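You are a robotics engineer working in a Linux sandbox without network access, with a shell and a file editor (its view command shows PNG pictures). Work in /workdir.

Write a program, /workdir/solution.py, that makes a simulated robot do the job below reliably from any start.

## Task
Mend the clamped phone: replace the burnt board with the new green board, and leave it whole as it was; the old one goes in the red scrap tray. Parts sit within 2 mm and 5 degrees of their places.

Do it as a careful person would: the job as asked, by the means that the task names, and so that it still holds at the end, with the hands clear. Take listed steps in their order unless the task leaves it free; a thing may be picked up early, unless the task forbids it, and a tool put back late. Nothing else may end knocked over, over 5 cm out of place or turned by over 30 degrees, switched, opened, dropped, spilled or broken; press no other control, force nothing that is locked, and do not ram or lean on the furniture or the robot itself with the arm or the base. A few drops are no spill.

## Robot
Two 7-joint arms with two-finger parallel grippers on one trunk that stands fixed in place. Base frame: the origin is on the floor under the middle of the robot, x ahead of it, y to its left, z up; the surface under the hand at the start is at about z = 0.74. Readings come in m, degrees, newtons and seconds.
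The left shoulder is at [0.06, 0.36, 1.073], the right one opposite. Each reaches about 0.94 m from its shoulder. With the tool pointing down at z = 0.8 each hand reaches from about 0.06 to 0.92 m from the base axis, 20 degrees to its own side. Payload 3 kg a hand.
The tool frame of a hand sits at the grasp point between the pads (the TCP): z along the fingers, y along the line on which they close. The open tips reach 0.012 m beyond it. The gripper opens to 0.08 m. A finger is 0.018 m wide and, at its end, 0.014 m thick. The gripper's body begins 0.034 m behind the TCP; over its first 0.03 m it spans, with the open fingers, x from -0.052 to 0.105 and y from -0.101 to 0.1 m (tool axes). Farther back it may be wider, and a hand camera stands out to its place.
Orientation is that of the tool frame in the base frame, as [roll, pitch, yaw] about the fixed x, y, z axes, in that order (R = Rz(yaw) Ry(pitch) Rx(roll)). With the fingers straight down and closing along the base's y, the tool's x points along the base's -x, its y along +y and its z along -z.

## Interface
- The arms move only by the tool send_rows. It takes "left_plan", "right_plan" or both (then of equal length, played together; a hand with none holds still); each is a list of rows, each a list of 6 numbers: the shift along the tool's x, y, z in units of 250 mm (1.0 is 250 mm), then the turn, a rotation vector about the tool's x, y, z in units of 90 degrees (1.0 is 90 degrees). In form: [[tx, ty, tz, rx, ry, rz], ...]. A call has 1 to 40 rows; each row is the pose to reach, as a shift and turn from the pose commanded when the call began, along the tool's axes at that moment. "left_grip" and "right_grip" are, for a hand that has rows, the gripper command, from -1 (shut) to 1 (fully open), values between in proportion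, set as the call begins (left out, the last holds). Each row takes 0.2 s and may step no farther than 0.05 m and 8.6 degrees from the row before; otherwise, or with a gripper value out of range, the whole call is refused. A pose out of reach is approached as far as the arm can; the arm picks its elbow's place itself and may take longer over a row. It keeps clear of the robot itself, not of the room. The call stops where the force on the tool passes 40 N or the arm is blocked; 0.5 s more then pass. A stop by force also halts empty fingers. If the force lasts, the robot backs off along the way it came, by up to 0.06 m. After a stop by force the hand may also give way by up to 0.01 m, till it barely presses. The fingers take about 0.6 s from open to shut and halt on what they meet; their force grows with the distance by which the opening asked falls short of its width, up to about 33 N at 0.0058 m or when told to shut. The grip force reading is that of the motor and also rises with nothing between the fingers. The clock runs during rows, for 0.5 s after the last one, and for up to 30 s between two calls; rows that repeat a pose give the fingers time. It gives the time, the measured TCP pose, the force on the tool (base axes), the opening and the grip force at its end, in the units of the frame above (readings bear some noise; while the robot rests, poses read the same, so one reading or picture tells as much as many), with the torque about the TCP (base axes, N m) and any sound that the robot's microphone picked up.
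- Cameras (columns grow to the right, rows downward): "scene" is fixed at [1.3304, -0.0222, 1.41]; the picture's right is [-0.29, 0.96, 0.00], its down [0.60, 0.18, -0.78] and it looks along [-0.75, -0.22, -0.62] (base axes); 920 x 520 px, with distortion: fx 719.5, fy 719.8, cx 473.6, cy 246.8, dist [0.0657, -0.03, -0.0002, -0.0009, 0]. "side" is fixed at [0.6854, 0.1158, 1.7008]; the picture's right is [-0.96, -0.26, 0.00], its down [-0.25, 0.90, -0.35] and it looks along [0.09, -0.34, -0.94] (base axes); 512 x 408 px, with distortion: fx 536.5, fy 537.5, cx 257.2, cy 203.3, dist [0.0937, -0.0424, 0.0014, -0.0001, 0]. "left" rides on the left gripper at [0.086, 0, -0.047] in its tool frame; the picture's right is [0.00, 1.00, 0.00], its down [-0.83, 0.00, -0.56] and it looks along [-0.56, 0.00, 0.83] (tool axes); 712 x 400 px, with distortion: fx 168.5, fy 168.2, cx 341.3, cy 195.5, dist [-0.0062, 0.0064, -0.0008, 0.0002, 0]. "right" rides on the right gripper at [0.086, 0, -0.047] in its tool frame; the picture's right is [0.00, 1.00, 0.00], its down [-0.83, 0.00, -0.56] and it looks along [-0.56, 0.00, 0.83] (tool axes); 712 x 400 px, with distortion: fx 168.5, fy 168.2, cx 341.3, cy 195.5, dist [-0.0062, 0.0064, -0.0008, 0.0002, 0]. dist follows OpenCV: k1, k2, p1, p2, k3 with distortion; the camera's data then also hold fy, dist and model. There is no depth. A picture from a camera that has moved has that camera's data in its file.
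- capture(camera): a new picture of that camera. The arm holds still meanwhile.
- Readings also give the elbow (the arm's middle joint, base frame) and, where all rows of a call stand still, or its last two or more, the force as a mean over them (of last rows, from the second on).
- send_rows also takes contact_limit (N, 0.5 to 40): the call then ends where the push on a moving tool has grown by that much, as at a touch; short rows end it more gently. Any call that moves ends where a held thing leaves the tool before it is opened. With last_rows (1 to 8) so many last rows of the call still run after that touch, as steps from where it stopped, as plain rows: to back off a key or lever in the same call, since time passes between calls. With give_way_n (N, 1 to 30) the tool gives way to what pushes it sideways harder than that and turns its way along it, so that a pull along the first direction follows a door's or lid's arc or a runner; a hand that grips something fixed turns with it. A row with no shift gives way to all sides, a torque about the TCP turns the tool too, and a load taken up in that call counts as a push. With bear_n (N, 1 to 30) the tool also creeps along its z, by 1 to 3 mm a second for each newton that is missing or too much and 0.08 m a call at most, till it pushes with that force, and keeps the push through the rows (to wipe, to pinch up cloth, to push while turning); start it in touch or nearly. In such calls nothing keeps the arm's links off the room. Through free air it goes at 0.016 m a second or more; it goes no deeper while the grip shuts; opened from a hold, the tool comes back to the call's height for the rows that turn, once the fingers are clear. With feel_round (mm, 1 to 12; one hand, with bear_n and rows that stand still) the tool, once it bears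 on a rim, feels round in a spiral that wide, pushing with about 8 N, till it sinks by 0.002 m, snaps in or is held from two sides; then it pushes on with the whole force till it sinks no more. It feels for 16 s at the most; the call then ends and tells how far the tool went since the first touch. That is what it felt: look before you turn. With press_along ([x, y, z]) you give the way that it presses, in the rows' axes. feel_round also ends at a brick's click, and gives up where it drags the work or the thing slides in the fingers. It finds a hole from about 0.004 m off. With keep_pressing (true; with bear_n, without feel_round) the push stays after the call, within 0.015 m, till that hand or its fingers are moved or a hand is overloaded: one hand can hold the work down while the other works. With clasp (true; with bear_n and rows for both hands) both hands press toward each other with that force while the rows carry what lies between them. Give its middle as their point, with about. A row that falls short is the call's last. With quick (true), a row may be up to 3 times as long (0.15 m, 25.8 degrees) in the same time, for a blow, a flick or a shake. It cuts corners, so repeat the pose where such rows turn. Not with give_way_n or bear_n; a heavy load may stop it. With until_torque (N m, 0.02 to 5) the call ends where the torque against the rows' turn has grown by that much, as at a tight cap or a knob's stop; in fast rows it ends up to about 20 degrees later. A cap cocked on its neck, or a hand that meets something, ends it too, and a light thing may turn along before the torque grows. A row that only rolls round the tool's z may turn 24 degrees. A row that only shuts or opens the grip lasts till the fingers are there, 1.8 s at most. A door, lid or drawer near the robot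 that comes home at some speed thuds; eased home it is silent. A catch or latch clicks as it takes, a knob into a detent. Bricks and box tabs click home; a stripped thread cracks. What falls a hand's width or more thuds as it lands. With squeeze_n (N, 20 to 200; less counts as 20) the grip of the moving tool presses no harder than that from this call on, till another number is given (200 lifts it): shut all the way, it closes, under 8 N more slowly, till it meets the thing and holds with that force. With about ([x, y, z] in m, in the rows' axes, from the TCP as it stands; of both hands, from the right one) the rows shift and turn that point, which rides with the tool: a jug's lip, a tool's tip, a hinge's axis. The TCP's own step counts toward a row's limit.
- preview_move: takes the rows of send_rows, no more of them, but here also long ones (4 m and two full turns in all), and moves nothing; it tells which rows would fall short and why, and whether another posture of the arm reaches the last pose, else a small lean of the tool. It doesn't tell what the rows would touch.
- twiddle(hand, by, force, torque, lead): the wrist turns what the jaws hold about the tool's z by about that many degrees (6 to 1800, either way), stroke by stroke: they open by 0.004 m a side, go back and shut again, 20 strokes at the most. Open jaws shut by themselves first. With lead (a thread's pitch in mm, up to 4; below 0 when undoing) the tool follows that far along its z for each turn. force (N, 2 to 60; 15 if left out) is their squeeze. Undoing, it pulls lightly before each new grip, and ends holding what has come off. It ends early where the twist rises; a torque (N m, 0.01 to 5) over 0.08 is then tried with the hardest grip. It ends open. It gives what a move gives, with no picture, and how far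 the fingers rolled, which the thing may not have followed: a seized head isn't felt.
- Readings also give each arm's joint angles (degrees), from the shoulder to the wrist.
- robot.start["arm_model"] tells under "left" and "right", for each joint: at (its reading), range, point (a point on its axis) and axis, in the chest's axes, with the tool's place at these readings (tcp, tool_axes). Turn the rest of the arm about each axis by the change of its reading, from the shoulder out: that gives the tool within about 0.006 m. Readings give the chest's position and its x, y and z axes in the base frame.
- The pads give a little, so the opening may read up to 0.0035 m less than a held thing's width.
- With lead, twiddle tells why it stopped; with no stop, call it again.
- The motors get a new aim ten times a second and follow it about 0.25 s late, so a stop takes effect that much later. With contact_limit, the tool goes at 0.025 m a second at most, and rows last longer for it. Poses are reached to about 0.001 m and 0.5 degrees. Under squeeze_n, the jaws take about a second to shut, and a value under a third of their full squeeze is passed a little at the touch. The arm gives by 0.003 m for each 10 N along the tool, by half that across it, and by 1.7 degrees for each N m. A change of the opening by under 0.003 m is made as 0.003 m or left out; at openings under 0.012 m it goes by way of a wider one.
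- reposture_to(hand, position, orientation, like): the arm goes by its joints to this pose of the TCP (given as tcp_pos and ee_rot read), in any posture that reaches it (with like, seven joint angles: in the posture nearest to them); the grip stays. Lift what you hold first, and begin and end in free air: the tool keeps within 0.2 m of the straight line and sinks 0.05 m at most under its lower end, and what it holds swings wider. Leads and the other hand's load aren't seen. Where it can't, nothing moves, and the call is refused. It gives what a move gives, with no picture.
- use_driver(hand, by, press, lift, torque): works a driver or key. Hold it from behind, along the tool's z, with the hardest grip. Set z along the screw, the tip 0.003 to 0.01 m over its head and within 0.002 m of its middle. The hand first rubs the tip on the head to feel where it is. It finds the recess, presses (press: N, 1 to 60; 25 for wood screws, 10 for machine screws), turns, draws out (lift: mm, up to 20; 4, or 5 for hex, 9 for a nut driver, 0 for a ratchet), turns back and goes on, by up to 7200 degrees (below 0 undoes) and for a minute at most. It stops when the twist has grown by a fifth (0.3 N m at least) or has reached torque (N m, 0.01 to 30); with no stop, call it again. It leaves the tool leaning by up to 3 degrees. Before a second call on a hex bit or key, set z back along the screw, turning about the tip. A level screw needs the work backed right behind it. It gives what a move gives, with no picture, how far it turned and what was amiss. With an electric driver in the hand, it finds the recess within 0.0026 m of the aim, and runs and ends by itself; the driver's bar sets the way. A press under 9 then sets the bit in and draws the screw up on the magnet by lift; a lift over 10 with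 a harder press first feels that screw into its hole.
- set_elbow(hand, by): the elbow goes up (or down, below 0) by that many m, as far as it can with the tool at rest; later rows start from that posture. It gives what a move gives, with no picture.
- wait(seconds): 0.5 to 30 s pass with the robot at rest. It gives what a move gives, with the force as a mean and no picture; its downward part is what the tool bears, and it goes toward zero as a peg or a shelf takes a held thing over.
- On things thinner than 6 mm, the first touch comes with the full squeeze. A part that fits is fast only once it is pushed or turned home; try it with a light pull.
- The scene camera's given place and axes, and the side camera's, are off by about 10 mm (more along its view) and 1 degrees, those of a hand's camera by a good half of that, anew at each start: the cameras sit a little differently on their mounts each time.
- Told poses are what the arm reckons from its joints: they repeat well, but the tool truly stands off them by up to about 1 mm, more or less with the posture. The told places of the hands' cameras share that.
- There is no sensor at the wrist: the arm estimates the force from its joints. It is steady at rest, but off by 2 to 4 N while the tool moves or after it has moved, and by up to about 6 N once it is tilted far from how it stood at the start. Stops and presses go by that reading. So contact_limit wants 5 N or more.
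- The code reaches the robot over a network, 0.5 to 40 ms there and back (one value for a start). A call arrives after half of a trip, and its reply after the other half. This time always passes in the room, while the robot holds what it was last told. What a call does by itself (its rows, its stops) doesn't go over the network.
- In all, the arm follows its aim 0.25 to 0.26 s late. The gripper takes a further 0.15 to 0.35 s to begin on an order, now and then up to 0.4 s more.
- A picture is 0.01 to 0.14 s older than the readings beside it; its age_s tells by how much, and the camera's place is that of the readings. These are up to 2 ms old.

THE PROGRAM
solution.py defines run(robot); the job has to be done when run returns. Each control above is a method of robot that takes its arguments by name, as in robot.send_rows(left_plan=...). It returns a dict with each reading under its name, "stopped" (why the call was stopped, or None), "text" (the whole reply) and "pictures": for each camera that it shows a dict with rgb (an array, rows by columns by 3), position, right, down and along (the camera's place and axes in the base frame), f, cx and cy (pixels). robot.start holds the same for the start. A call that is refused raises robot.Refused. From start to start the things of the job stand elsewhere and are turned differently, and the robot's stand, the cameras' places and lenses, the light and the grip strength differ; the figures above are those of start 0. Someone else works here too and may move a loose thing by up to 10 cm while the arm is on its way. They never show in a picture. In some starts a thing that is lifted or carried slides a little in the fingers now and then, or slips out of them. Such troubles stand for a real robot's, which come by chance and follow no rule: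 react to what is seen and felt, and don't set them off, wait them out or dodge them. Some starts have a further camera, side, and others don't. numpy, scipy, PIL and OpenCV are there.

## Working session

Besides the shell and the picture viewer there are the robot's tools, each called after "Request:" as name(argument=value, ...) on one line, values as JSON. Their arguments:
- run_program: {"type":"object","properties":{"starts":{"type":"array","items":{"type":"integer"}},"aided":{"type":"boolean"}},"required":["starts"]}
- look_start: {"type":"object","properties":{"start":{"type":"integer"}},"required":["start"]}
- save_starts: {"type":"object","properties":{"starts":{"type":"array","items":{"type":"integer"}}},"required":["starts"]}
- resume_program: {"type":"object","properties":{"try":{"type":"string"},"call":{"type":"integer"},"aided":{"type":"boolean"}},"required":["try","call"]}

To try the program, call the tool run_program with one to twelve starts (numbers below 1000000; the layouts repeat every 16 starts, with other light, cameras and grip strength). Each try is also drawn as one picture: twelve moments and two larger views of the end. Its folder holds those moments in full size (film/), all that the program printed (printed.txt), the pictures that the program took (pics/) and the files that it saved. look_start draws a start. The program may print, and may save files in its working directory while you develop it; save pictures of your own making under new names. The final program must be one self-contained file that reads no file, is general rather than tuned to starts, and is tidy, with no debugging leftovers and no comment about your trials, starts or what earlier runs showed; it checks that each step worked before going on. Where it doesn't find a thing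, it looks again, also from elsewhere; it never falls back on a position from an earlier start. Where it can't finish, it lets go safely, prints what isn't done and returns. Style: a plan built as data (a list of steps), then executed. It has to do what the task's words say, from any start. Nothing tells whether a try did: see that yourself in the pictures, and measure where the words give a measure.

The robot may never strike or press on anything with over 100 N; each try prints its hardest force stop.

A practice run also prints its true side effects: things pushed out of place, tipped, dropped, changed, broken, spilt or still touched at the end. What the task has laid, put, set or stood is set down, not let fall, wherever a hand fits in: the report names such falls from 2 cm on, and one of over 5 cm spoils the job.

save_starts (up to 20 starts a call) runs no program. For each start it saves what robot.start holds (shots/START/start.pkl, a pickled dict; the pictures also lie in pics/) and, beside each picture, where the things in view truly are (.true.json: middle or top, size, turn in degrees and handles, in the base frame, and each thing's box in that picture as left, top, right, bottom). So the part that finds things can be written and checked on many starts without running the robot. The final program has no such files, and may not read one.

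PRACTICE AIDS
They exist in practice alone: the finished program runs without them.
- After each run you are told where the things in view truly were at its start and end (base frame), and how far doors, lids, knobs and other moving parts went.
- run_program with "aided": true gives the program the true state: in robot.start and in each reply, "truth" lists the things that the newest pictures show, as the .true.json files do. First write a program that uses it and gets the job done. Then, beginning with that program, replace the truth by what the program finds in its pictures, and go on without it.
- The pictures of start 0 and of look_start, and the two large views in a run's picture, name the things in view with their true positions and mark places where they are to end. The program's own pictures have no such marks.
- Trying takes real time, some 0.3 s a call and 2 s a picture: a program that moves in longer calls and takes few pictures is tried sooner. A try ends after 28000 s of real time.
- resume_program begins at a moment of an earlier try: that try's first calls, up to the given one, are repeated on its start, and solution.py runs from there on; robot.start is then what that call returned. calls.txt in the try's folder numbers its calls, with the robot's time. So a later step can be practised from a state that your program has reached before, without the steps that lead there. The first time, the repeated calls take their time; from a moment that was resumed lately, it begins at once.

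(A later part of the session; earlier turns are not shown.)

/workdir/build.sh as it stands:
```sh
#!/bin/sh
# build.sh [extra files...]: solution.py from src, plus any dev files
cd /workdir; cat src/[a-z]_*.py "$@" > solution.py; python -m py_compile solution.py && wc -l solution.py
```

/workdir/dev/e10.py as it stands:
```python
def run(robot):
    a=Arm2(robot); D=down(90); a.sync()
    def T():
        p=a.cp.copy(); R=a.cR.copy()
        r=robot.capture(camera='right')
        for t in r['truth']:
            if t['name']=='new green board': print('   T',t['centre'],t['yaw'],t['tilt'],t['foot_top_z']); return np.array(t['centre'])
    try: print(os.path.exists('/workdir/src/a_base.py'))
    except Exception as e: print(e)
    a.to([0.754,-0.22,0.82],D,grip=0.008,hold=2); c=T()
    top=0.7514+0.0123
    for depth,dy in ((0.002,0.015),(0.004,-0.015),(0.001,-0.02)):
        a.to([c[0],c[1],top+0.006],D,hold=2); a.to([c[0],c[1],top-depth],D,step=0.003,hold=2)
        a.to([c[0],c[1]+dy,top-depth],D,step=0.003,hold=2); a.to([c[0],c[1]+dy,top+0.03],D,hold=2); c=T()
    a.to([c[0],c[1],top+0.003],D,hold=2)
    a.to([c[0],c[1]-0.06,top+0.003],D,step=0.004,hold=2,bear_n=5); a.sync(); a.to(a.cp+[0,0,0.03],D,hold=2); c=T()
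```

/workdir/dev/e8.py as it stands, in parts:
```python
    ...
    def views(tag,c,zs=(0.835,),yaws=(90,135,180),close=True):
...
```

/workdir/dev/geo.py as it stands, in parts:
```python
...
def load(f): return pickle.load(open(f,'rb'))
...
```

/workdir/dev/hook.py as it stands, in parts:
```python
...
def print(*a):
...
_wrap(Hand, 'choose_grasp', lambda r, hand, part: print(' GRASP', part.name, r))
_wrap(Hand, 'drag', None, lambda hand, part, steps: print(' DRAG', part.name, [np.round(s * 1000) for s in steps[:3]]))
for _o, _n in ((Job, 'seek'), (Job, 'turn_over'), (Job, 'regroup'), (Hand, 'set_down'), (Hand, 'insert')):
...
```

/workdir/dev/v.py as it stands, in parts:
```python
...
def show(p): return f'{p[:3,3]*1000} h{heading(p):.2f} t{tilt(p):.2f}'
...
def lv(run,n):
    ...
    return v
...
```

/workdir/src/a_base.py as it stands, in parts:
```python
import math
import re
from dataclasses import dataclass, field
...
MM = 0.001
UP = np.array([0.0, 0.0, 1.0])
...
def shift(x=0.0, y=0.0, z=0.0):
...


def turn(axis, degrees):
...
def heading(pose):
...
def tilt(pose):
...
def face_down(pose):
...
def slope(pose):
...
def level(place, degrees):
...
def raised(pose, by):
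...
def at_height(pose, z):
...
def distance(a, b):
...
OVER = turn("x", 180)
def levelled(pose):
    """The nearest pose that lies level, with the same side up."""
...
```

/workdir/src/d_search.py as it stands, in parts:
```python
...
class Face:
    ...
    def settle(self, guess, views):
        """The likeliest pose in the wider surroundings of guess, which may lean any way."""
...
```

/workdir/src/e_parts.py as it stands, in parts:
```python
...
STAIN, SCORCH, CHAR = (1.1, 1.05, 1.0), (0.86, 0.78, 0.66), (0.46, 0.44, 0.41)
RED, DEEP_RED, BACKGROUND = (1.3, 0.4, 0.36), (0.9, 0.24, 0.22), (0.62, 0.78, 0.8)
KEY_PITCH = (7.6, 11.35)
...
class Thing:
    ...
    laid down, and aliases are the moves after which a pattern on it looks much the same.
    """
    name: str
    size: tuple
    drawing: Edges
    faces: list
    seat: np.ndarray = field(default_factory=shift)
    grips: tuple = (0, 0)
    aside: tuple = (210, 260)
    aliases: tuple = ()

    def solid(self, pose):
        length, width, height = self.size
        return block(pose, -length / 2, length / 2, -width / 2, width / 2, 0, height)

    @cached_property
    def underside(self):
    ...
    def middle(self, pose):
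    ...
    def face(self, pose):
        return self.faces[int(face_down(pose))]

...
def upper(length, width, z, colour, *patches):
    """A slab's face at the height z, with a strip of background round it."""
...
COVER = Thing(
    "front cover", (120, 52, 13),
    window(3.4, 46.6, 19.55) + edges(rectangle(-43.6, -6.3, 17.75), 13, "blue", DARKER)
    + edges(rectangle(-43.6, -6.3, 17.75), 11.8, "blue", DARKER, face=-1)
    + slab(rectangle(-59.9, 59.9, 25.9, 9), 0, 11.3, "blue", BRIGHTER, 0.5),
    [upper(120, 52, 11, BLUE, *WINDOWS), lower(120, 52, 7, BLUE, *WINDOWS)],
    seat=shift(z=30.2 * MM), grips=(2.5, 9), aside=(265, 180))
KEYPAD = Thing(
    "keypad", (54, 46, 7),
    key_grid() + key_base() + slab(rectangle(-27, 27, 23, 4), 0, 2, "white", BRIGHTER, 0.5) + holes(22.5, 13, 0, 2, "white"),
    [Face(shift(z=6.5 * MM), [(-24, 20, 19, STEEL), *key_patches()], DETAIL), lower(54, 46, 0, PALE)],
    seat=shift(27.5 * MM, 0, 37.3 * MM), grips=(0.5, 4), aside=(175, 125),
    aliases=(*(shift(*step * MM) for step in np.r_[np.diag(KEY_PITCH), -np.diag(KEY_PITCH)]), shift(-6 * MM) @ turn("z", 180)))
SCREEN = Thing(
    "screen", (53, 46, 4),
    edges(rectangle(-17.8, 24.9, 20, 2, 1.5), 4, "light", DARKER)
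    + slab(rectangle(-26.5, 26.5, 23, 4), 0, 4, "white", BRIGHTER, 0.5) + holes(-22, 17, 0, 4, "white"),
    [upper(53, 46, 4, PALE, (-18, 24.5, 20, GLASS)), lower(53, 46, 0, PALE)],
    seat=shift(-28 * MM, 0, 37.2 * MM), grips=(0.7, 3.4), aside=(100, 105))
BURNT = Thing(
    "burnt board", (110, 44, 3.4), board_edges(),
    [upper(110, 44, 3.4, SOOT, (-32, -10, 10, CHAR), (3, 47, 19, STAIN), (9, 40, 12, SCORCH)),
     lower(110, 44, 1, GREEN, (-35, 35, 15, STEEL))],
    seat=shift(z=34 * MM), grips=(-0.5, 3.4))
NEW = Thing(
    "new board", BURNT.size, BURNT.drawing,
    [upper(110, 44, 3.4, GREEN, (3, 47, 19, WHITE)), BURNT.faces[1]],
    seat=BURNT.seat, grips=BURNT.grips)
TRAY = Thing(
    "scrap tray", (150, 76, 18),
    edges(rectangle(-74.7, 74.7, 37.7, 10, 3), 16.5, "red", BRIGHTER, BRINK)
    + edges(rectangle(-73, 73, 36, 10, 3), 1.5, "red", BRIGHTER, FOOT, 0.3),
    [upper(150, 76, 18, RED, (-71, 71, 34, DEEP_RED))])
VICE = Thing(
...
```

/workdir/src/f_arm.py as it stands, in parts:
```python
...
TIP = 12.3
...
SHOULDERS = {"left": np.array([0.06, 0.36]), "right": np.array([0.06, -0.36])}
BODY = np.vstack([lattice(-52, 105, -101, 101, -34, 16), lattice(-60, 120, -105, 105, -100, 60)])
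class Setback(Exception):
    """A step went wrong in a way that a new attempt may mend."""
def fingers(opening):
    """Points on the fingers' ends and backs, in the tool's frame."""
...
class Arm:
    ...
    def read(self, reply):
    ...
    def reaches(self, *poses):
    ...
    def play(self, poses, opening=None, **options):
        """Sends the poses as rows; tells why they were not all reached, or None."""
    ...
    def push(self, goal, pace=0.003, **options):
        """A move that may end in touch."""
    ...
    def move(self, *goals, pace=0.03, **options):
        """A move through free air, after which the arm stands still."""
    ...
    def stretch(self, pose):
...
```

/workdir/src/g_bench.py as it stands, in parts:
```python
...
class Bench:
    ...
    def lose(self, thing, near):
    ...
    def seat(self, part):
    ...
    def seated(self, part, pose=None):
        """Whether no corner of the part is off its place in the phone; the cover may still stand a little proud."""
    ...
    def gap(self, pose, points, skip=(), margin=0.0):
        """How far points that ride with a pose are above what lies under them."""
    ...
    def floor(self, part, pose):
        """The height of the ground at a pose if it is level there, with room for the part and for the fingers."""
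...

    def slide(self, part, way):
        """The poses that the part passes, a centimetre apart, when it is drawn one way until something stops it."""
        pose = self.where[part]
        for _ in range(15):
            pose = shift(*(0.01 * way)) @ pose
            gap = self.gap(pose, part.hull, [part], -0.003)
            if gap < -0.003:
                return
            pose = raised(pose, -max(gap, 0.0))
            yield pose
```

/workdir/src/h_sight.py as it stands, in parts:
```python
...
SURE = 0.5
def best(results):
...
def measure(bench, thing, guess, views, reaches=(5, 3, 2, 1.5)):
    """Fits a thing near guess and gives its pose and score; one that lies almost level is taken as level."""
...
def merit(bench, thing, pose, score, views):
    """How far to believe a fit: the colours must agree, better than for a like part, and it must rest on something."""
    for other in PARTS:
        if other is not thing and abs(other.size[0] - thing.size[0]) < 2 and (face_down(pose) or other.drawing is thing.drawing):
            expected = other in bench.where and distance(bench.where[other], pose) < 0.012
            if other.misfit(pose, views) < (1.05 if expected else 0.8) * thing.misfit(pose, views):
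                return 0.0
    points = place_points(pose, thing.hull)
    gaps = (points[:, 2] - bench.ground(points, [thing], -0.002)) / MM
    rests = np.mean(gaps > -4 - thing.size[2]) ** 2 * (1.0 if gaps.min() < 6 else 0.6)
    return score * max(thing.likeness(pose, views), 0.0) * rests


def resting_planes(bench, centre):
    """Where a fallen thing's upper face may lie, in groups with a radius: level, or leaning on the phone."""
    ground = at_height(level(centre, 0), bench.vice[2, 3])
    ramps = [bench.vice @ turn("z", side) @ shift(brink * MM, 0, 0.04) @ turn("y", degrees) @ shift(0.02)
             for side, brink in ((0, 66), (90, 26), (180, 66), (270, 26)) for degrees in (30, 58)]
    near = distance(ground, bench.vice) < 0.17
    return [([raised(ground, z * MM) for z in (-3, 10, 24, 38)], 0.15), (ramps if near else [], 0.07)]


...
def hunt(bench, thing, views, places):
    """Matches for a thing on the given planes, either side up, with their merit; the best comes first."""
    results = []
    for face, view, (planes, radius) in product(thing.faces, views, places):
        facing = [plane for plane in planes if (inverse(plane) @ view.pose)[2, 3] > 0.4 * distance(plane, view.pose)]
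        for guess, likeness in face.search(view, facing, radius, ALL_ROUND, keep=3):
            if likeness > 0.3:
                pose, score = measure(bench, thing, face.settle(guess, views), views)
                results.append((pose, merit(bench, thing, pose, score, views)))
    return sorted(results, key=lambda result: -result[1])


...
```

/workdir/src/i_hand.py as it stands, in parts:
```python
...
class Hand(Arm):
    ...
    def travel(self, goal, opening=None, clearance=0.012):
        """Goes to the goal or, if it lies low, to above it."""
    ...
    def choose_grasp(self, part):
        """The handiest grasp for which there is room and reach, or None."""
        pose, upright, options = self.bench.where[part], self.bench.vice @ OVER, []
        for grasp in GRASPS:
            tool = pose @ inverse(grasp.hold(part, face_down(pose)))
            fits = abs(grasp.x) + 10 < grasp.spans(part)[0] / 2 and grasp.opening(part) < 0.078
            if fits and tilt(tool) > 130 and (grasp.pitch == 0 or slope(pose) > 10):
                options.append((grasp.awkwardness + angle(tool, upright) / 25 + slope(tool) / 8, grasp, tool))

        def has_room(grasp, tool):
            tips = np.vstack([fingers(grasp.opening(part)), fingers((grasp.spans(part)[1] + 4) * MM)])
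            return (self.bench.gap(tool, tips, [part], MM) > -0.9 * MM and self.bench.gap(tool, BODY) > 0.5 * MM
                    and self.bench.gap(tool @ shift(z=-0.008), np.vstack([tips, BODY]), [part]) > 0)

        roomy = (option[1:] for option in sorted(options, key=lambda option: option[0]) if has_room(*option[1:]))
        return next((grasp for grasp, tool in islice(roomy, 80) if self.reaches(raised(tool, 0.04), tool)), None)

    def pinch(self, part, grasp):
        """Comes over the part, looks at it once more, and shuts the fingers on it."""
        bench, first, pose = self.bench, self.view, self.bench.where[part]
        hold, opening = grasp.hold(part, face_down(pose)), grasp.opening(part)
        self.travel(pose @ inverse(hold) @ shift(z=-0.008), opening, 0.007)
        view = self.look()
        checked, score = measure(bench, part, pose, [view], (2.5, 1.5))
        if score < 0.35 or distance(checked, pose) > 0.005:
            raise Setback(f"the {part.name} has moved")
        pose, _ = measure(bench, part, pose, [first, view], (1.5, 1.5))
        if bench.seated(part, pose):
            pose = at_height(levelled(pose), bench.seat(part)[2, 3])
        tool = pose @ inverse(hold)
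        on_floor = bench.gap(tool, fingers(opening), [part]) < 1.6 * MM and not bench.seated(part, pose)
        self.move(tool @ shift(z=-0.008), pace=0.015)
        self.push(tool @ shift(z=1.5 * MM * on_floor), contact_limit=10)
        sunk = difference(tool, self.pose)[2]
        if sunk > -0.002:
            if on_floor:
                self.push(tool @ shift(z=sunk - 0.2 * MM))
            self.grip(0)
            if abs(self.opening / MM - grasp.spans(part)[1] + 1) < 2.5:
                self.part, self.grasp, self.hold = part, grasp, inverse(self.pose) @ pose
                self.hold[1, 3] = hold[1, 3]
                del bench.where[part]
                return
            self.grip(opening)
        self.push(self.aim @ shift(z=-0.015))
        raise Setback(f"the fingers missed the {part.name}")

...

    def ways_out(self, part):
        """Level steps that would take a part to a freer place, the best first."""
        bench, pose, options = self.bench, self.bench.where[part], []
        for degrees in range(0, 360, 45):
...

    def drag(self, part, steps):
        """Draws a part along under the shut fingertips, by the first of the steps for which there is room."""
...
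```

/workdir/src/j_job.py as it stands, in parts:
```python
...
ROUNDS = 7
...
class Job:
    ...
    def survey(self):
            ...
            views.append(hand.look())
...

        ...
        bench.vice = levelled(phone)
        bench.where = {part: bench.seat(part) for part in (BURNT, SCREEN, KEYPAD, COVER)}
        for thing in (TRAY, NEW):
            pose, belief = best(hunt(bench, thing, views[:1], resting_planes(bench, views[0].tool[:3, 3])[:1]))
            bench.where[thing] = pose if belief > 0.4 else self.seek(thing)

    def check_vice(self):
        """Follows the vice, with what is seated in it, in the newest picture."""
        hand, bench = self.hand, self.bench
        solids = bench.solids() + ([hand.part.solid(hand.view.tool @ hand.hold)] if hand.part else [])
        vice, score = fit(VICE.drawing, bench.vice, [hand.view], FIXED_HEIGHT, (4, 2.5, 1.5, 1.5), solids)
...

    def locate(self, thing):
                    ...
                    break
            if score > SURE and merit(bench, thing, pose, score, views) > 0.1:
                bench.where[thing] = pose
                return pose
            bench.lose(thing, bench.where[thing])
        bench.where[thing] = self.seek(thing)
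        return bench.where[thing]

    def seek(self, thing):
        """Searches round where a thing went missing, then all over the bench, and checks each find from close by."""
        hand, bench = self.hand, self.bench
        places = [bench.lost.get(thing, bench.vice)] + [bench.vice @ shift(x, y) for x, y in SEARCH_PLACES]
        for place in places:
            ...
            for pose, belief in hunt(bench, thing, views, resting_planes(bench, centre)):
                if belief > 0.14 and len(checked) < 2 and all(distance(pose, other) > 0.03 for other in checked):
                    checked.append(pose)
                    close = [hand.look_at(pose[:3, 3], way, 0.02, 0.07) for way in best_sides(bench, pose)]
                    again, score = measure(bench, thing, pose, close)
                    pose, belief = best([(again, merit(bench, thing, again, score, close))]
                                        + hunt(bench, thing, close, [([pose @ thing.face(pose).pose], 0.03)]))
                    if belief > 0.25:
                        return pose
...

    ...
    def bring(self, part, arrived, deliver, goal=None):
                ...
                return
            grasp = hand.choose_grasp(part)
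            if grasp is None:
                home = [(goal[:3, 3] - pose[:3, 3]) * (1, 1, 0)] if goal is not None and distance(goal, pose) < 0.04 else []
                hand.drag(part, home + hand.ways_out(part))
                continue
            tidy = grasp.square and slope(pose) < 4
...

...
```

```bash
cd /workdir && grep -v "play" runs/023_start5/log.txt | sed -n '12,34p' | cut -c1-210
```

```text
  calibrate [836.3 -202.9 751.6 h89.8 t0.0] 0.9 mount 0.3 1.5 -0.9 0.2 -0.4 -0.0
  calibrate [836.3 -202.9 748.1 h89.8 t0.0] 0.9 mount 0.4 -0.5 2.1 0.2 -0.4 -0.0
  look v006 call 19 t 38.2 [836.8 -242.9 832.9 h89.7 t179.8]
  look v007 call 21 t 39.6 [836.1 -202.8 833.6 h89.7 t179.9]
  hunt scrap tray [613.7 -237.3 655.0 h-140.0 t62.6] 0.00 [655.1 -236.6 704.6 h14.0 t64.5] 0.00 [640.5 -212.3 682.1 h-172.4 t63.0] 0.00 TRUE [0.631, -0.203, 0.757] foot [0.748, 0.766] h90 t0
 SEEK
  look v008 call 23 t 44.8 [829.1 -204.6 868.2 h90.2 t179.8]
  look v009 call 25 t 49.0 [829.6 -204.0 868.0 h-180.0 t179.9]
  hunt scrap tray [673.8 -192.3 748.7 h34.5 t42.7] 0.03 [650.8 -211.5 734.0 h-172.8 t42.2] 0.00 [641.4 -209.2 746.9 h12.7 t37.0] 0.00 TRUE [0.631, -0.203, 0.757] foot [0.748, 0.766] h90 t0
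  look v010 call 27 t 60.9 [829.9 -204.5 868.3 h90.2 t179.7]
  look v011 call 29 t 65.0 [829.5 -203.7 868.0 h-179.9 t180.0]
  hunt scrap tray [640.2 -209.0 719.8 h19.7 t41.2] 0.00 [645.7 -200.2 725.9 h-168.4 t41.1] 0.00 [590.3 -233.5 688.4 h33.3 t42.9] 0.00 TRUE [0.631, -0.203, 0.757] foot [0.748, 0.766] h90 t0
  look v012 call 31 t 77.8 [716.6 -183.7 868.1 h90.0 t179.9]
  look v013 call 33 t 82.2 [716.6 -182.8 867.6 h-179.9 t179.6]
  hunt scrap tray [634.6 -202.6 694.8 h-137.3 t71.1] 0.00 [632.9 -235.4 670.0 h-127.1 t68.0] 0.00 [625.2 -246.3 651.5 h-121.9 t72.8] 0.00 TRUE [0.631, -0.203, 0.757] foot [0.748, 0.766] h90 t0
  look v014 call 35 t 95.9 [775.9 -53.0 868.0 h90.1 t179.8]
  look v015 call 37 t 100.1 [776.2 -53.1 868.4 h-180.0 t179.9]
  hunt scrap tray [638.8 -159.4 731.0 h-102.3 t37.0] 0.02 [607.7 -166.0 720.8 h42.9 t30.9] 0.02 [606.9 -160.0 717.3 h-138.6 t39.7] 0.01 TRUE [0.631, -0.203, 0.757] foot [0.748, 0.766] h90 t0
  look v016 call 39 t 113.3 [786.8 -302.9 867.9 h90.1 t179.7]
  look v017 call 41 t 117.5 [786.0 -302.8 867.8 h-179.8 t179.9]
  hunt scrap tray [640.9 -245.1 718.6 h13.9 t50.2] 0.02 [633.8 -229.7 711.9 h10.1 t45.8] 0.01 [578.9 -237.7 661.4 h-87.4 t58.6] 0.00 TRUE [0.631, -0.203, 0.757] foot [0.748, 0.766] h90 t0
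  look v018 call 43 t 130.3 [586.6 -203.0 867.7 h90.1 t179.9]
  look v019 call 45 t 134.5 [586.6 -203.2 868.2 h180.0 t179.7]
```

```bash
cd /workdir && python - <<'E'
p='src/h_sight.py'; s=open(p).read()
s=s.replace('''            if likeness > 0.3:
                pose, score = measure(bench, thing, face.settle(guess, views), views)
                results.append((pose, merit(bench, thing, pose, score, views)))
''','''            if likeness > 0.3:
                starts = [guess] if thing is TRAY else [guess, face.settle(guess, views)]
                results += [weigh(bench, thing, start, views) for start in starts]
''')
s=s.replace('''def resting_planes(''','''def weigh(bench, thing, guess, views):
    pose, score = measure(bench, thing, guess, views)
    return pose, merit(bench, thing, pose, score, views)


def resting_planes(''')
open(p,'w').write(s)
p='src/e_parts.py'; s=open(p).read()
s=s.replace("[upper(150, 76, 18, RED, (-71, 71, 34, DEEP_RED))]","[upper(150, 76, 17, RED)]").replace("RED, DEEP_RED, BACKGROUND = (1.3, 0.4, 0.36), (0.9, 0.24, 0.22), (0.62, 0.78, 0.8)","RED, BACKGROUND = (1.05, 0.32, 0.3), (0.62, 0.78, 0.8)")
s=s.replace("self.faces[int(face_down(pose))]","self.faces[-1 if face_down(pose) else 0]")
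open(p,'w').write(s)
p='src/j_job.py'; s=open(p).read()
s=s.replace('''                    again, score = measure(bench, thing, pose, close)
                    pose, belief = best([(again, merit(bench, thing, again, score, close))]
                                        + hunt(bench, thing, close, [([pose @ thing.face(pose).pose], 0.03)]))
''','''                    plane = pose @ thing.face(pose).pose
                    pose, belief = best([weigh(bench, thing, pose, close), *hunt(bench, thing, close, [([plane], 0.03)])])
''')
s=s.replace("bench.where = {part: bench.seat(part) for part in (BURNT, SCREEN, KEYPAD, COVER)}\n","bench.where = {part: bench.seat(part) for part in (BURNT, SCREEN, KEYPAD, COVER)}\n")
s=s.replace('''            pose, belief = best(hunt(bench, thing, views[:1], resting_planes(bench, views[0].tool[:3, 3])[:1]))
''','''            bench.lose(thing, views[0].tool)
            pose, belief = best(hunt(bench, thing, views[:1], resting_planes(bench, views[0].tool[:3, 3])[:1]))
''')
s=s.replace("[bench.lost.get(thing, bench.vice)]","[bench.lost[thing]]")
open(p,'w').write(s)
E
cat > t2.py <<'E'
exec(open('/workdir/dev/v.py').read())
for run in ('023_start5','015_start2','016_start16','015_start7','015_start10','016_start19','016_start21','016_start24','015_start13','015_start15','016_start20','016_start22'):
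    v=lv(run,1); w=lv(run,8); v.camera=w.camera; b=w.bench; out=[]
    for t in (TRAY,NEW): b.where.pop(t,None)
    for t in (TRAY,NEW):
        r=hunt(b,t,[v],resting_planes(b,v.tool[:3,3])[:1]); p,m=r[0]; b.where[t]=p
        out.append(f'{show(p)} {m:.2f}')
    print(run,*out)
E
python t2.py 2>&1 | tail -17 | cut -c1-200; ./build.sh dev/hook.py
```

```text
023_start5 [ 632.3  -202.94  749.46] h-89.90 t0.00 0.88 [ 715.12 -202.37  758.3 ] h89.66 t2.11 0.89
015_start2 [ 631.43 -202.94  749.33] h-90.10 t0.00 0.89 [ 713.81 -202.82  756.45] h89.82 t2.93 0.89
016_start16 [ 632.07 -201.56  749.38] h90.05 t0.00 0.89 [ 714.76 -201.    758.77] h89.64 t2.18 0.87
015_start7 [ 631.21 -203.16  748.64] h-90.01 t0.00 0.89 [ 713.78 -203.04  756.7 ] h89.57 t2.35 0.90
015_start10 [ 631.29 -201.62  749.4 ] h-89.99 t0.00 0.90 [ 714.01 -201.77  757.19] h89.94 t0.00 0.84
016_start19 [ 631.82 -201.66  749.6 ] h90.10 t0.00 0.90 [ 714.33 -201.2   758.03] h89.77 t3.15 0.85
016_start21 [ 631.65 -203.86  749.29] h-89.98 t0.00 0.91 [ 714.44 -203.46  758.88] h89.66 t3.27 0.88
016_start24 [ 631.83 -202.9   749.55] h90.17 t0.00 0.87 [ 714.39 -202.54  757.48] h89.54 t2.44 0.90
015_start13 [ 631.47 -201.61  751.28] h89.87 t0.00 0.91 [ 714.41 -201.23  761.55] h89.37 t5.32 0.76
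015_start15 [ 631.41 -202.78  749.6 ] h-90.10 t0.00 0.90 [ 713.85 -202.48  757.92] h89.82 t2.03 0.85
016_start20 [ 618.39 -196.79  749.15] h99.50 t0.00 0.86 [ 714.09 -202.71  756.45] h89.97 t0.00 0.87
016_start22 [ 631.59 -203.08  748.64] h-89.92 t0.00 0.90 [ 714.19 -202.71  756.89] h89.89 t2.05 0.86
1626 solution.py
```

Request:
run_program(starts=[5,6,11,17,27], aided=true)

```text
start 5: the program ran to its end; ended at 303 s after 220 calls; force stops 0; side effects: none; picture: runs/024_start5/film.png
truly, at the start (base frame, m): new green board middle [0.714, -0.203, 0.758], turned -180.0 degrees; small screen middle [0.836, -0.231, 0.787], turned -180.0 degrees; keypad middle [0.836, -0.175, 0.789], turned -180.0 degrees; rear shell middle [0.836, -0.203, 0.781], turned -180.0 degrees; front cover middle [0.836, -0.203, 0.785], turned -180.0 degrees; scrap top [0.631, -0.203, 0.752], turned -180.0 degrees; red scrap tray middle [0.631, -0.203, 0.757], turned -180.0 degrees
truly, at the end (base frame, m): new green board middle [0.837, -0.202, 0.784], turned -180.0 degrees; small screen middle [0.836, -0.23, 0.787], turned -180.0 degrees; keypad middle [0.836, -0.175, 0.789], turned -180.0 degrees; rear shell middle [0.836, -0.203, 0.781], turned -180.0 degrees; front cover middle [0.836, -0.203, 0.785], turned -180.0 degrees; burnt board middle [0.632, -0.201, 0.754], turned -180.0 degrees; scrap top [0.631, -0.203, 0.752], turned -180.0 degrees; red scrap tray middle [0.631, -0.203, 0.757], turned -180.0 degrees

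start 6: the program ran to its end; ended at 303 s after 218 calls; force stops 0; side effects: none; picture: runs/024_start6/film.png
truly, at the start (base frame, m): new green board middle [0.714, -0.203, 0.758], turned -180.0 degrees; small screen middle [0.836, -0.231, 0.787], turned -180.0 degrees; keypad middle [0.836, -0.175, 0.789], turned -180.0 degrees; rear shell middle [0.836, -0.203, 0.781], turned -180.0 degrees; front cover middle [0.836, -0.203, 0.785], turned -180.0 degrees; scrap top [0.631, -0.203, 0.752], turned -180.0 degrees; red scrap tray middle [0.631, -0.203, 0.757], turned -180.0 degrees
truly, at the end (base frame, m): new green board middle [0.837, -0.203, 0.784], turned -180.0 degrees; small screen middle [0.837, -0.231, 0.787], turned -180.0 degrees; keypad middle [0.837, -0.175, 0.789], turned 180.0 degrees; rear shell middle [0.836, -0.203, 0.781], turned -180.0 degrees; front cover middle [0.836, -0.203, 0.785], turned 180.0 degrees; burnt board middle [0.631, -0.201, 0.754], turned 180.0 degrees; scrap top [0.631, -0.203, 0.752], turned -180.0 degrees; red scrap tray middle [0.631, -0.203, 0.757], turned -180.0 degrees

start 11: the program ran to its end; ended at 297 s after 219 calls; force stops 0; side effects: none; picture: runs/024_start11/film.png
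truly, at the start (base frame, m): new green board middle [0.714, -0.203, 0.758], turned -180.0 degrees; small screen middle [0.836, -0.231, 0.787], turned -180.0 degrees; keypad middle [0.836, -0.175, 0.789], turned -180.0 degrees; rear shell middle [0.836, -0.203, 0.781], turned -180.0 degrees; front cover middle [0.836, -0.203, 0.785], turned -180.0 degrees; scrap top [0.631, -0.203, 0.752], turned -180.0 degrees; red scrap tray middle [0.631, -0.203, 0.757], turned -180.0 degrees; repair leaflet middle [0.859, -0.474, 0.873], turned -179.0 degrees; phone vice middle [0.836, -0.203, 0.762], turned -180.0 degrees; repair job board middle [0.836, -0.213, 0.748], turned -180.0 degrees
truly, at the end (base frame, m): new green board middle [0.836, -0.203, 0.784], turned -180.0 degrees; small screen middle [0.835, -0.231, 0.787], turned 180.0 degrees; keypad middle [0.836, -0.175, 0.789], turned 180.0 degrees; rear shell middle [0.836, -0.203, 0.781], turned 180.0 degrees; front cover middle [0.836, -0.203, 0.785], turned 180.0 degrees; burnt board middle [0.631, -0.201, 0.754], turned -180.0 degrees; scrap top [0.631, -0.203, 0.752], turned -180.0 degrees; red scrap tray middle [0.631, -0.203, 0.757], turned -180.0 degrees

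start 17: the program ran to its end; ended at 314 s after 223 calls; force stops 0; side effects: none; picture: runs/024_start17/film.png
truly, at the start (base frame, m): new green board middle [0.714, -0.203, 0.758], turned -180.0 degrees; small screen middle [0.836, -0.231, 0.787], turned -180.0 degrees; keypad middle [0.836, -0.175, 0.789], turned -180.0 degrees; rear shell middle [0.836, -0.203, 0.781], turned -180.0 degrees; front cover middle [0.836, -0.203, 0.785], turned -180.0 degrees; scrap top [0.631, -0.203, 0.752], turned -180.0 degrees; red scrap tray middle [0.631, -0.203, 0.757], turned -180.0 degrees
truly, at the end (base frame, m): new green board middle [0.837, -0.203, 0.784], turned -180.0 degrees; small screen middle [0.838, -0.23, 0.787], turned 180.0 degrees; keypad middle [0.837, -0.175, 0.789], turned -180.0 degrees; rear shell middle [0.837, -0.203, 0.781], turned -180.0 degrees; front cover middle [0.837, -0.203, 0.785], turned -180.0 degrees; burnt board middle [0.633, -0.201, 0.754], turned 180.0 degrees; scrap top [0.633, -0.203, 0.752], turned 180.0 degrees; red scrap tray middle [0.633, -0.203, 0.757], turned 180.0 degrees

start 27: the program ran to its end; ended at 784 s after 1407 calls; force stops 0; side effects: none; picture: runs/024_start27/film.png
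truly, at the start (base frame, m): new green board middle [0.714, -0.203, 0.758], turned -180.0 degrees; small screen middle [0.836, -0.231, 0.787], turned -180.0 degrees; keypad middle [0.836, -0.175, 0.789], turned -180.0 degrees; rear shell middle [0.836, -0.203, 0.781], turned -180.0 degrees; front cover middle [0.836, -0.203, 0.785], turned -180.0 degrees; scrap top [0.631, -0.203, 0.752], turned -180.0 degrees; red scrap tray middle [0.631, -0.203, 0.757], turned -180.0 degrees; repair leaflet middle [0.859, -0.474, 0.873], turned -179.0 degrees
truly, at the end (base frame, m): new green board middle [0.836, -0.202, 0.784], turned -180.0 degrees; small screen middle [0.836, -0.23, 0.787], turned -180.0 degrees; keypad middle [0.79, 0.02, 0.743], turned -180.0 degrees; rear shell middle [0.836, -0.203, 0.781], turned -180.0 degrees; front cover middle [0.657, 0.068, 0.747], turned 180.0 degrees; burnt board middle [0.631, -0.202, 0.754], turned 180.0 degrees; scrap top [0.631, -0.203, 0.752], turned -180.0 degrees; red scrap tray middle [0.631, -0.203, 0.757], turned -180.0 degrees
(fit the new board): the arm stopped: stopped in row 6 (right hand): the held thing left t
(fit the new board): the arm stopped: stopped in row 7 (right hand): the held thing left t
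(fit the screen): the arm stopped: stopped in row 3 (right hand): the held thing left the 
(fit the keypad): the fingers can't get at the keypad
(fit the keypad): the fingers can't get at the keypad
(fit the keypad): the fingers can't get at the keypad
(fit the keypad): the fingers can't get at the keypad
(fit the keypad): the fingers can't get at the keypad
(fit the keypad): the fingers can't get at the keypad
Not done: fit the keypad; put the cover on; press the cover home; take the hand away
```

```bash
cd /workdir && grep -v -E "play|preview|  look|  vice" runs/024_start27/log.txt | awk '/Done: put the burnt/{f=1} f' | cut -c1-200 | head -70; grep "preview" runs/024_start27/log.txt | sed -n '1p;20p' | cut -c1-200; grep "measure keypad" runs/024_start27/log.txt | sed -n 4p | cut -c1-200
```

```text
Done: put the burnt board in the scrap tray
   measure new board 1 [714.2 -203.4 755.9 h89.8 t0.0] 0.92 m 0.86  TRUE [0.714, -0.203, 0.758] foot [0.756, 0.759] h90 t0
 GRASP new board Grasp(way=0, x=0, higher=0, pitch=0, room=7)
   measure new board 1 [714.1 -203.2 755.8 h89.8 t0.0] 0.91 m 0.86  TRUE [0.714, -0.203, 0.758] foot [0.756, 0.759] h90 t0
   measure new board 2 [714.1 -203.4 755.8 h89.8 t0.0] 0.91 m 0.85  TRUE [0.714, -0.203, 0.758] foot [0.756, 0.759] h90 t0
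  in_hand new board -0.1 0.3 -0.1 0.1 -0.2 0.0 0.92 [713.9 -203.7 781.6 h89.9 t0.3] TRUE [0.714, -0.203, 0.784] foot [0.782, 0.785] h90 t0
Setback (fit the new board): the arm stopped: stopped in row 6 (right hand): the held thing left the tool; the commanded pose is now the measured one
 REGROUP
 SEEK
  hunt new board [774.8 -203.8 755.4 h89.5 t23.0] 0.86 [712.5 -205.4 753.5 h-90.5 t168.2] 0.22 [712.5 -205.4 753.5 h89.5 t168.2] 0.22 TRUE [0.774, -0.203, 0.757] foot [0.746, 0.767] h89 t23
   measure new board 2 [775.0 -203.9 755.1 h89.5 t23.2] 0.92 m 0.85  TRUE [0.774, -0.203, 0.757] foot [0.746, 0.767] h89 t23
  hunt new board [775.0 -203.9 755.1 h89.5 t23.2] 0.85 [770.2 -191.5 759.5 h-88.1 t149.7] 0.15 [770.1 -191.5 759.7 h91.8 t149.2] 0.15 TRUE [0.774, -0.203, 0.757] foot [0.746, 0.767] h89 t23
   measure new board 1 [775.4 -203.9 755.0 h89.8 t22.6] 0.87 m 0.77  TRUE [0.774, -0.203, 0.757] foot [0.746, 0.767] h89 t23
   measure new board 2 [775.0 -204.0 755.3 h89.6 t23.7] 0.87 m 0.79  TRUE [0.774, -0.203, 0.757] foot [0.746, 0.767] h89 t23
 GRASP new board None
 DRAG new board [array([  -0., -120.,    0.]), array([  -0., -110.,    0.]), array([  -0., -100.,    0.])]
 SEEK
  hunt new board [774.6 -289.6 755.2 h87.9 t21.8] 0.84 [774.1 -290.1 746.4 h87.8 t7.6] 0.36 [770.5 -295.4 762.4 h91.0 t11.2] 0.33 TRUE [0.774, -0.289, 0.757] foot [0.746, 0.767] h88 t21
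   measure new board 2 [774.8 -289.5 755.4 h87.9 t22.0] 0.9 m 0.84  TRUE [0.774, -0.289, 0.757] foot [0.746, 0.767] h88 t21
  hunt new board [774.8 -289.5 755.4 h87.9 t22.0] 0.84 [754.0 -324.1 745.9 h174.3 t6.1] 0.09 [773.4 -273.7 755.7 h-75.1 t163.8] 0.08 TRUE [0.774, -0.289, 0.757] foot [0.746, 0.767] h88 t21
 GRASP new board None
 DRAG new board [array([  0., 120.,  -0.]), array([  0., 110.,  -0.]), array([  0., 100.,  -0.])]
 SEEK
  hunt new board [776.4 -165.9 756.8 h91.4 t16.4] 0.86 [775.3 -115.9 756.5 h-89.0 t16.4] 0.50 [712.6 -205.6 752.9 h89.6 t166.6] 0.22 TRUE [0.776, -0.165, 0.758] foot [0.75, 0.766] h92 t16
   measure new board 2 [776.6 -166.0 756.7 h91.5 t16.0] 0.92 m 0.85  TRUE [0.776, -0.165, 0.758] foot [0.75, 0.766] h92 t16
  hunt new board [776.6 -166.0 756.7 h91.5 t16.0] 0.85 [774.9 -154.0 761.5 h-88.9 t163.7] 0.22 [774.9 -154.0 761.5 h91.1 t163.6] 0.21 TRUE [0.776, -0.165, 0.758] foot [0.75, 0.766] h92 t16
 GRASP new board None
 DRAG new board [array([  -0., -150.,    0.]), array([  -0., -140.,    0.]), array([  -0., -130.,    0.])]
 SEEK
  hunt new board [776.7 -275.4 755.9 h87.0 t22.6] 0.83 [772.1 -281.8 763.4 h90.6 t11.7] 0.32 [776.9 -271.6 745.7 h87.4 t6.4] 0.24 TRUE [0.776, -0.275, 0.757] foot [0.746, 0.768] h86 t22
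   measure new board 2 [776.7 -275.2 756.2 h87.1 t23.2] 0.9 m 0.84  TRUE [0.776, -0.275, 0.757] foot [0.746, 0.768] h86 t22
  hunt new board [776.7 -275.2 756.2 h87.1 t23.2] 0.84 [755.3 -315.0 746.0 h179.5 t7.2] 0.09 [752.0 -258.0 757.2 h23.1 t36.3] 0.09 TRUE [0.776, -0.275, 0.757] foot [0.746, 0.768] h86 t22
 GRASP new board None
 DRAG new board [array([  0., 150.,  -0.]), array([  0., 140.,  -0.]), array([  0., 130.,  -0.])]
 SEEK
  hunt new board [780.8 -141.6 758.1 h92.9 t17.9] 0.84 [783.4 -141.5 754.0 h93.0 t33.2] 0.52 [776.7 -141.8 765.5 h87.8 t17.2] 0.44 TRUE [0.78, -0.141, 0.759] foot [0.75, 0.768] h93 t18
   measure new board 2 [780.9 -141.9 758.1 h93.1 t18.2] 0.93 m 0.84  TRUE [0.78, -0.141, 0.759] foot [0.75, 0.768] h93 t18
  hunt new board [780.9 -141.9 758.1 h93.1 t18.2] 0.84 [800.5 -112.6 764.7 h-176.7 t20.9] 0.22 [801.3 -109.9 760.1 h-166.4 t14.9] 0.15 TRUE [0.78, -0.141, 0.759] foot [0.75, 0.768] h93 t18
 GRASP new board None
 DRAG new board [array([  -0., -150.,    0.]), array([  -0., -140.,    0.]), array([-92.,  92.,  -0.])]
 SEEK
  hunt new board [784.0 -263.0 758.1 h86.4 t0.0] 0.81 [712.9 -200.5 753.0 h90.5 t166.8] 0.21 [787.8 -263.8 753.0 h86.4 t55.4] 0.21 TRUE [0.784, -0.262, 0.76] foot [0.758, 0.761] h87 t0
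   measure new board 2 [784.0 -263.1 758.1 h86.4 t0.0] 0.89 m 0.81  TRUE [0.784, -0.262, 0.76] foot [0.758, 0.761] h87 t0
  hunt new board [784.0 -263.1 758.1 h86.3 t0.0] 0.81 [784.9 -251.0 763.1 h-94.0 t180.0] 0.18 [784.9 -251.0 763.1 h86.1 t180.0] 0.17 TRUE [0.784, -0.262, 0.76] foot [0.758, 0.761] h87 t0
 GRASP new board Grasp(way=0, x=-28, higher=0, pitch=0, room=7)
   measure new board 1 [784.1 -263.2 757.4 h86.3 t0.0] 0.93 m 0.82  TRUE [0.784, -0.262, 0.76] foot [0.758, 0.761] h87 t0
   measure new board 2 [784.1 -263.1 757.8 h86.3 t0.0] 0.89 m 0.8  TRUE [0.784, -0.262, 0.76] foot [0.758, 0.761] h87 t0
Setback (fit the new board): the arm stopped: stopped in row 7 (right hand): the held thing left the tool; the commanded pose is now the measured one
 REGROUP
 SEEK
  hunt new board [784.2 -263.9 757.8 h86.1 t0.0] 0.82 [713.0 -200.7 752.6 h90.5 t167.2] 0.20 [713.0 -200.7 752.6 h-89.5 t167.2] 0.20 TRUE [0.784, -0.263, 0.76] foot [0.758, 0.761] h86 t0
   measure new board 2 [784.0 -264.0 758.1 h86.0 t0.0] 0.89 m 0.81  TRUE [0.784, -0.263, 0.76] foot [0.758, 0.761] h86 t0
  hunt new board [784.0 -264.0 758.1 h86.0 t0.0] 0.81 [779.9 -263.7 757.2 h86.3 t19.2] 0.30 [785.1 -252.0 763.0 h-94.4 t178.0] 0.18 TRUE [0.784, -0.263, 0.76] foot [0.758, 0.761] h86 t0
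 GRASP new board Grasp(way=0, x=-16, higher=0.6, pitch=0, room=7)
   measure new board 1 [784.2 -264.2 757.4 h86.1 t0.0] 0.94 m 0.85  TRUE [0.784, -0.263, 0.76] foot [0.758, 0.761] h86 t0
   measure new board 2 [784.2 -264.0 757.7 h86.1 t0.0] 0.91 m 0.83  TRUE [0.784, -0.263, 0.76] foot [0.758, 0.761] h86 t0
  in_hand new board -0.6 0.4 -0.2 0.0 -0.3 0.0 0.91 [784.0 -264.9 803.1 h86.1 t0.3] TRUE [0.784, -0.264, 0.805] foot [0.804, 0.807] h86 t0
 SET_DOWN
  in_hand new board -0.8 -0.0 -0.2 0.0 -0.2 0.1 0.91 [576.3 6.3 780.1 h89.8 t0.2] TRUE [0.576, 0.007, 0.782] foot [0.781, 0.784] h90 t0
   measure new board 1 [576.0 7.0 739.5 h90.2 t0.0] 0.93 m 0.88  TRUE [0.576, 0.008, 0.742] foot [0.74, 0.743] h90 t0
   measure new board 1 [576.1 6.9 739.3 h90.2 t0.0] 0.94 m 0.89  TRUE [0.576, 0.008, 0.742] foot [0.74, 0.743] h90 t0
 GRASP new board None
 DRAG new board [array([ 0., 30., -0.]), array([-21.,  21.,  -0.]), array([-30.,   0.,   0.])]
 SEEK
  hunt new board [576.5 42.1 739.5 h90.4 t0.0] 0.83 [577.0 -10.0 738.7 h-89.6 t2.9] 0.24 [579.2 54.3 744.5 h-93.2 t174.4] 0.19 TRUE [0.577, 0.042, 0.742] foot [0.74, 0.743] h90 t0
   measure new board 2 [576.8 41.8 739.9 h90.4 t0.0] 0.88 m 0.83  TRUE [0.577, 0.042, 0.742] foot [0.74, 0.743] h90 t0
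  hunt new board [576.8 41.9 739.9 h90.4 t0.0] 0.83 [577.0 53.9 745.1 h-89.8 t177.8] 0.20 [577.0 53.9 745.1 h90.2 t177.7] 0.19 TRUE [0.577, 0.042, 0.742] foot [0.74, 0.743] h90 t0
 GRASP new board Grasp(way=0, x=0, higher=0, pitch=0, room=7)
   measure new board 1 [576.5 41.6 739.4 h90.3 t0.0] 0.92 m 0.88  TRUE [0.577, 0.042, 0.742] foot [0.74, 0.743] h90 t0
   measure new board 2 [576.6 42.0 739.9 h90.4 t0.0] 0.85 m 0.8  TRUE [0.577, 0.042, 0.742] foot [0.74, 0.743] h90 t0
     preview right hand would fall short: row 2, 3, 4 (row 2: the arm is stretched; short by 0.006 m and 10.0 degrees; no clear posture reaches the last pose from 
     preview right hand would fall short: row 2, 3, 4 (row 2: the arm is stretched; short by 0.004 m and 4.0 degrees; no clear posture reaches the last pose from h
   measure keypad 2 [835.7 -175.8 785.7 h89.7 t0.0] 0.79 m 0.55 seat -0.0 -0.3 0.1 0.0 -0.0 -0.2 TRUE [0.836, -0.175, 0.789] foot [0.785, 0.792] h90 t0
```

```bash
cd /workdir && python - <<'E'
p='src/a_base.py'; s=open(p).read()
s=s.replace("import math\n","import heapq\nimport math\n",1)
open(p,'w').write(s)

p='src/g_bench.py'; s=open(p).read()
a=s.index("    def slide(self")
s=s[:a]+'''    def dropped(self, part, pose):
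        """The pose, lowered or raised until the part rests on what lies under it."""
        return raised(pose, -self.gap(pose, part.hull, [part], -0.003))

    def way_out(self, part, wanted):
        """The places by which a part best slides, never uphill, to a pose that is wanted; None if there is none."""
        queue, seen = [(0.0, ((0, 0),), self.where[part])], set()
        while queue and len(seen) < 900:
            cost, cells, pose = queue.pop(0) if len(queue) == 1 else heapq.heappop(queue)
            if cells[-1] in seen:
                continue
            seen.add(cells[-1])
            flat = shift(*(part.middle(pose) - part.middle(levelled(pose)))) @ levelled(pose)
            rest = min((self.dropped(part, p) for p in (flat, pose)), key=lambda p: part.middle(p)[2])
            if len(cells) > 1 and part.middle(rest)[2] > part.middle(pose)[2] + 0.003:
                continue
            if len(cells) > 3 and wanted(rest):
                return [self.vice[:3, :2] @ cell * 0.01 for cell in cells]
            effort = 3 if self.gap(rest, part.hull, [part], 0.005) < -0.003 else 1
            for step in product((-1, 0, 1), repeat=2):
                cell = tuple(np.add(cells[-1], step))
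                onward = shift(*(self.vice[:3, :2] @ step * 0.01)) @ rest
                heapq.heappush(queue, (cost + effort * math.hypot(*step), (*cells, cell), onward))
        return None
'''
s=s.replace("queue.pop(0) if len(queue) == 1 else heapq.heappop(queue)","heapq.heappop(queue)")
open(p,'w').write(s)

p='src/i_hand.py'; s=open(p).read()
a=s.index("    def ways_out(self")
s=s[:a]+'''    def drag(self, part, steps=None):
        """Draws a part along under the shut fingertips: by the given steps, or else to where it can be pinched."""
        bench, pose, tips = self.bench, self.bench.where[part], fingers(0.0)
        steps = steps or bench.way_out(part, lambda goal: self.stretch(goal) < 0.76 and bench.floor(part, goal) is not None)
        if steps is None:
            raise Setback(f"the {part.name} is hemmed in")
        outward = math.degrees(math.atan2(*(pose[:2, 3] - SHOULDERS[self.side])[::-1]))
        stances = [(heading(bench.vice) + way, 0) for way in (0, 90)] + [(outward, lean) for lean in (15, 25, 35)]
        for (degrees, lean), ahead in product(stances, (0, 1)):
            tool = level(part.middle(pose) + ahead * steps[1], degrees) @ OVER @ turn("y", lean) @ shift(z=-TIP * MM)
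            tool = raised(tool, -bench.gap(tool, tips))
            path = [shift(*(1.15 * step)) @ tool for step in steps]
            clear = all(bench.gap(row, np.vstack([tips, BODY]), [part], 0.002) > -MM for row in path)
            if clear and self.reaches(raised(tool, 0.03), *path):
                break
        else:
            raise Setback(f"the fingers can't get at the {part.name}")
        self.travel(tool, 0.0)
        self.push(raised(tool, -0.016), contact_limit=6)
        bench.lose(part, shift(*steps[-1]) @ pose)
        rows = self.rows([at_height(row, self.aim[2, 3]) for row in path], 0.008)
        self.play(rows[:40], bear_n=6, press_along=(-UP @ tool[:3, :3]).tolist())
        self.aim = self.pose
        self.move(raised(self.aim, 0.02), pace=0.008)
'''
s=s.replace('''            if fits and tilt(tool) > 130 and (grasp.pitch == 0 or slope(pose) > 10):''','''            wrist = tool @ shift(z=-0.2)
            if fits and tilt(tool) > 130 and self.stretch(wrist) < 0.82 and (grasp.pitch == 0 or slope(pose) > 10):''')
s=s.replace("islice(roomy, 80)","islice(roomy, 30)")
s=s.replace('''        if bench.seated(part, pose):
            pose = at_height(levelled(pose), bench.seat(part)[2, 3])
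        tool''','''        pose = bench.settled(part, pose)
        tool''')
open(p,'w').write(s)

p='src/g_bench.py'; s=open(p).read()
s=s.replace('''    def way_out(self''','''    def settled(self, part, pose):
        """A measured pose, put right in height and lean where it is plain what the part rests on."""
        if part is not TRAY and self.seated(part, pose):
            return at_height(levelled(pose), self.seat(part)[2, 3])
        rest = self.dropped(part, levelled(pose))
        return rest if slope(pose) < 3.5 and distance(rest, pose) < 0.002 else pose

    def way_out(self''')
open(p,'w').write(s)

p='src/j_job.py'; s=open(p).read()
s=s.replace('''                home = [(goal[:3, 3] - pose[:3, 3]) * (1, 1, 0)] if goal is not None and distance(goal, pose) < 0.04 else []
                hand.drag(part, home + hand.ways_out(part))
''','''                near_goal = goal is not None and distance(goal, pose) < 0.04
                hand.drag(part, [share * (goal - pose)[:3, 3] * (1, 1, 0) for share in (0, 0.5, 1)] if near_goal else None)
''')
s=s.replace('''            if score > SURE and merit(bench, thing, pose, score, views) > 0.1:
                bench.where[thing] = pose
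                return pose
            bench.lose(thing, bench.where[thing])
        bench.where[thing] = self.seek(thing)
        return bench.where[thing]
''','''            if score < SURE or merit(bench, thing, pose, score, views) < 0.07:
                bench.lose(thing, bench.where[thing])
        bench.where[thing] = bench.settled(thing, pose if thing in bench.where else self.seek(thing))
        return bench.where[thing]
''')
s=s.replace("if belief > 0.14 and","if belief > 0.07 and").replace("if belief > 0.25:","if belief > 0.17:").replace("pose if belief > 0.4 else","pose if belief > 0.3 else")
s=s.replace('''            grasp = hand.choose_grasp(part)
''','''            grasp = hand.choose_grasp(part)
''').replace('''        hand, bench = self.hand, self.bench
        for _ in range(ROUNDS):''','''        hand = self.hand
        for _ in range(ROUNDS):''')
open(p,'w').write(s)

p='src/h_sight.py'; s=open(p).read()
s=s.replace("return score * max(thing","return score ** 2 * max(thing")
open(p,'w').write(s)
p='src/e_parts.py'; s=open(p).read()
s=s.replace("aside=(265, 180)","aside=(275, 220)").replace("aside=(175, 125)","aside=(180, 160)").replace("aside=(100, 105)","aside=(100, 120)").replace("aside: tuple = (210, 260)","aside: tuple = (200, 290)")
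open(p,'w').write(s)
p='dev/hook.py'; s=open(p).read()
s=s.replace("lambda hand, part, steps: print(' DRAG', part.name, [np.round(s * 1000) for s in steps[:3]]))","lambda hand, part, steps=None: print(' DRAG', part.name, 'to goal' if steps else ''))\n_wrap(Bench, 'way_out', lambda r, *a: print('  way_out', r and [tuple(int(round(x * 100)) for x in s[:2]) for s in r[2::3] + r[-1:]]))")
open(p,'w').write(s)
E
cat > t2.py <<'E'
exec(open('/workdir/dev/v.py').read())
import time
v=lv('024_start27',30); b=v.bench; print(b.where.keys())
st=lambda g: np.linalg.norm(g[:2,3]-SHOULDERS['right'])
for part,pose in ((NEW,level((.775,-.204,.755),90)@turn('x',-23)),(NEW,level((.752,-.204,.748),90)),(KEYPAD,level((.79,.02,.74),90)),(KEYPAD,pickle.load(open('/tmp/true_018_start0_18.pkl','rb')))):
    old=dict(b.where); b.where[part]=pose; t=time.time()
    r=b.way_out(part,lambda g: st(g)<.76 and b.floor(part,g) is not None)
    print(part.name,round(time.time()-t,1),r and [tuple(int(round(x*100)) for x in s[:2]) for s in r]); b.where=old
E
python t2.py 2>&1 | tail -17 | cut -c1-250
```

```text
dict_keys([scrap tray, new board, front cover, keypad, screen, burnt board])
new board 3.9 None
new board 0.3 None
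keypad 0.4 [(0, 0), (-1, -1), (-2, -2), (-3, -3), (-4, -4), (-5, -5)]
keypad 1.5 [(0, 0), (-1, 0), (-1, -1), (-1, -2), (-1, -3), (-1, -4), (-1, -5), (-1, -6), (-1, -7), (-1, -8), (-1, -9), (-1, -10), (-1, -11), (-1, -12), (-1, -13), (-2, -14), (-1, -15), (-2, -16), (-3, -16)]
```

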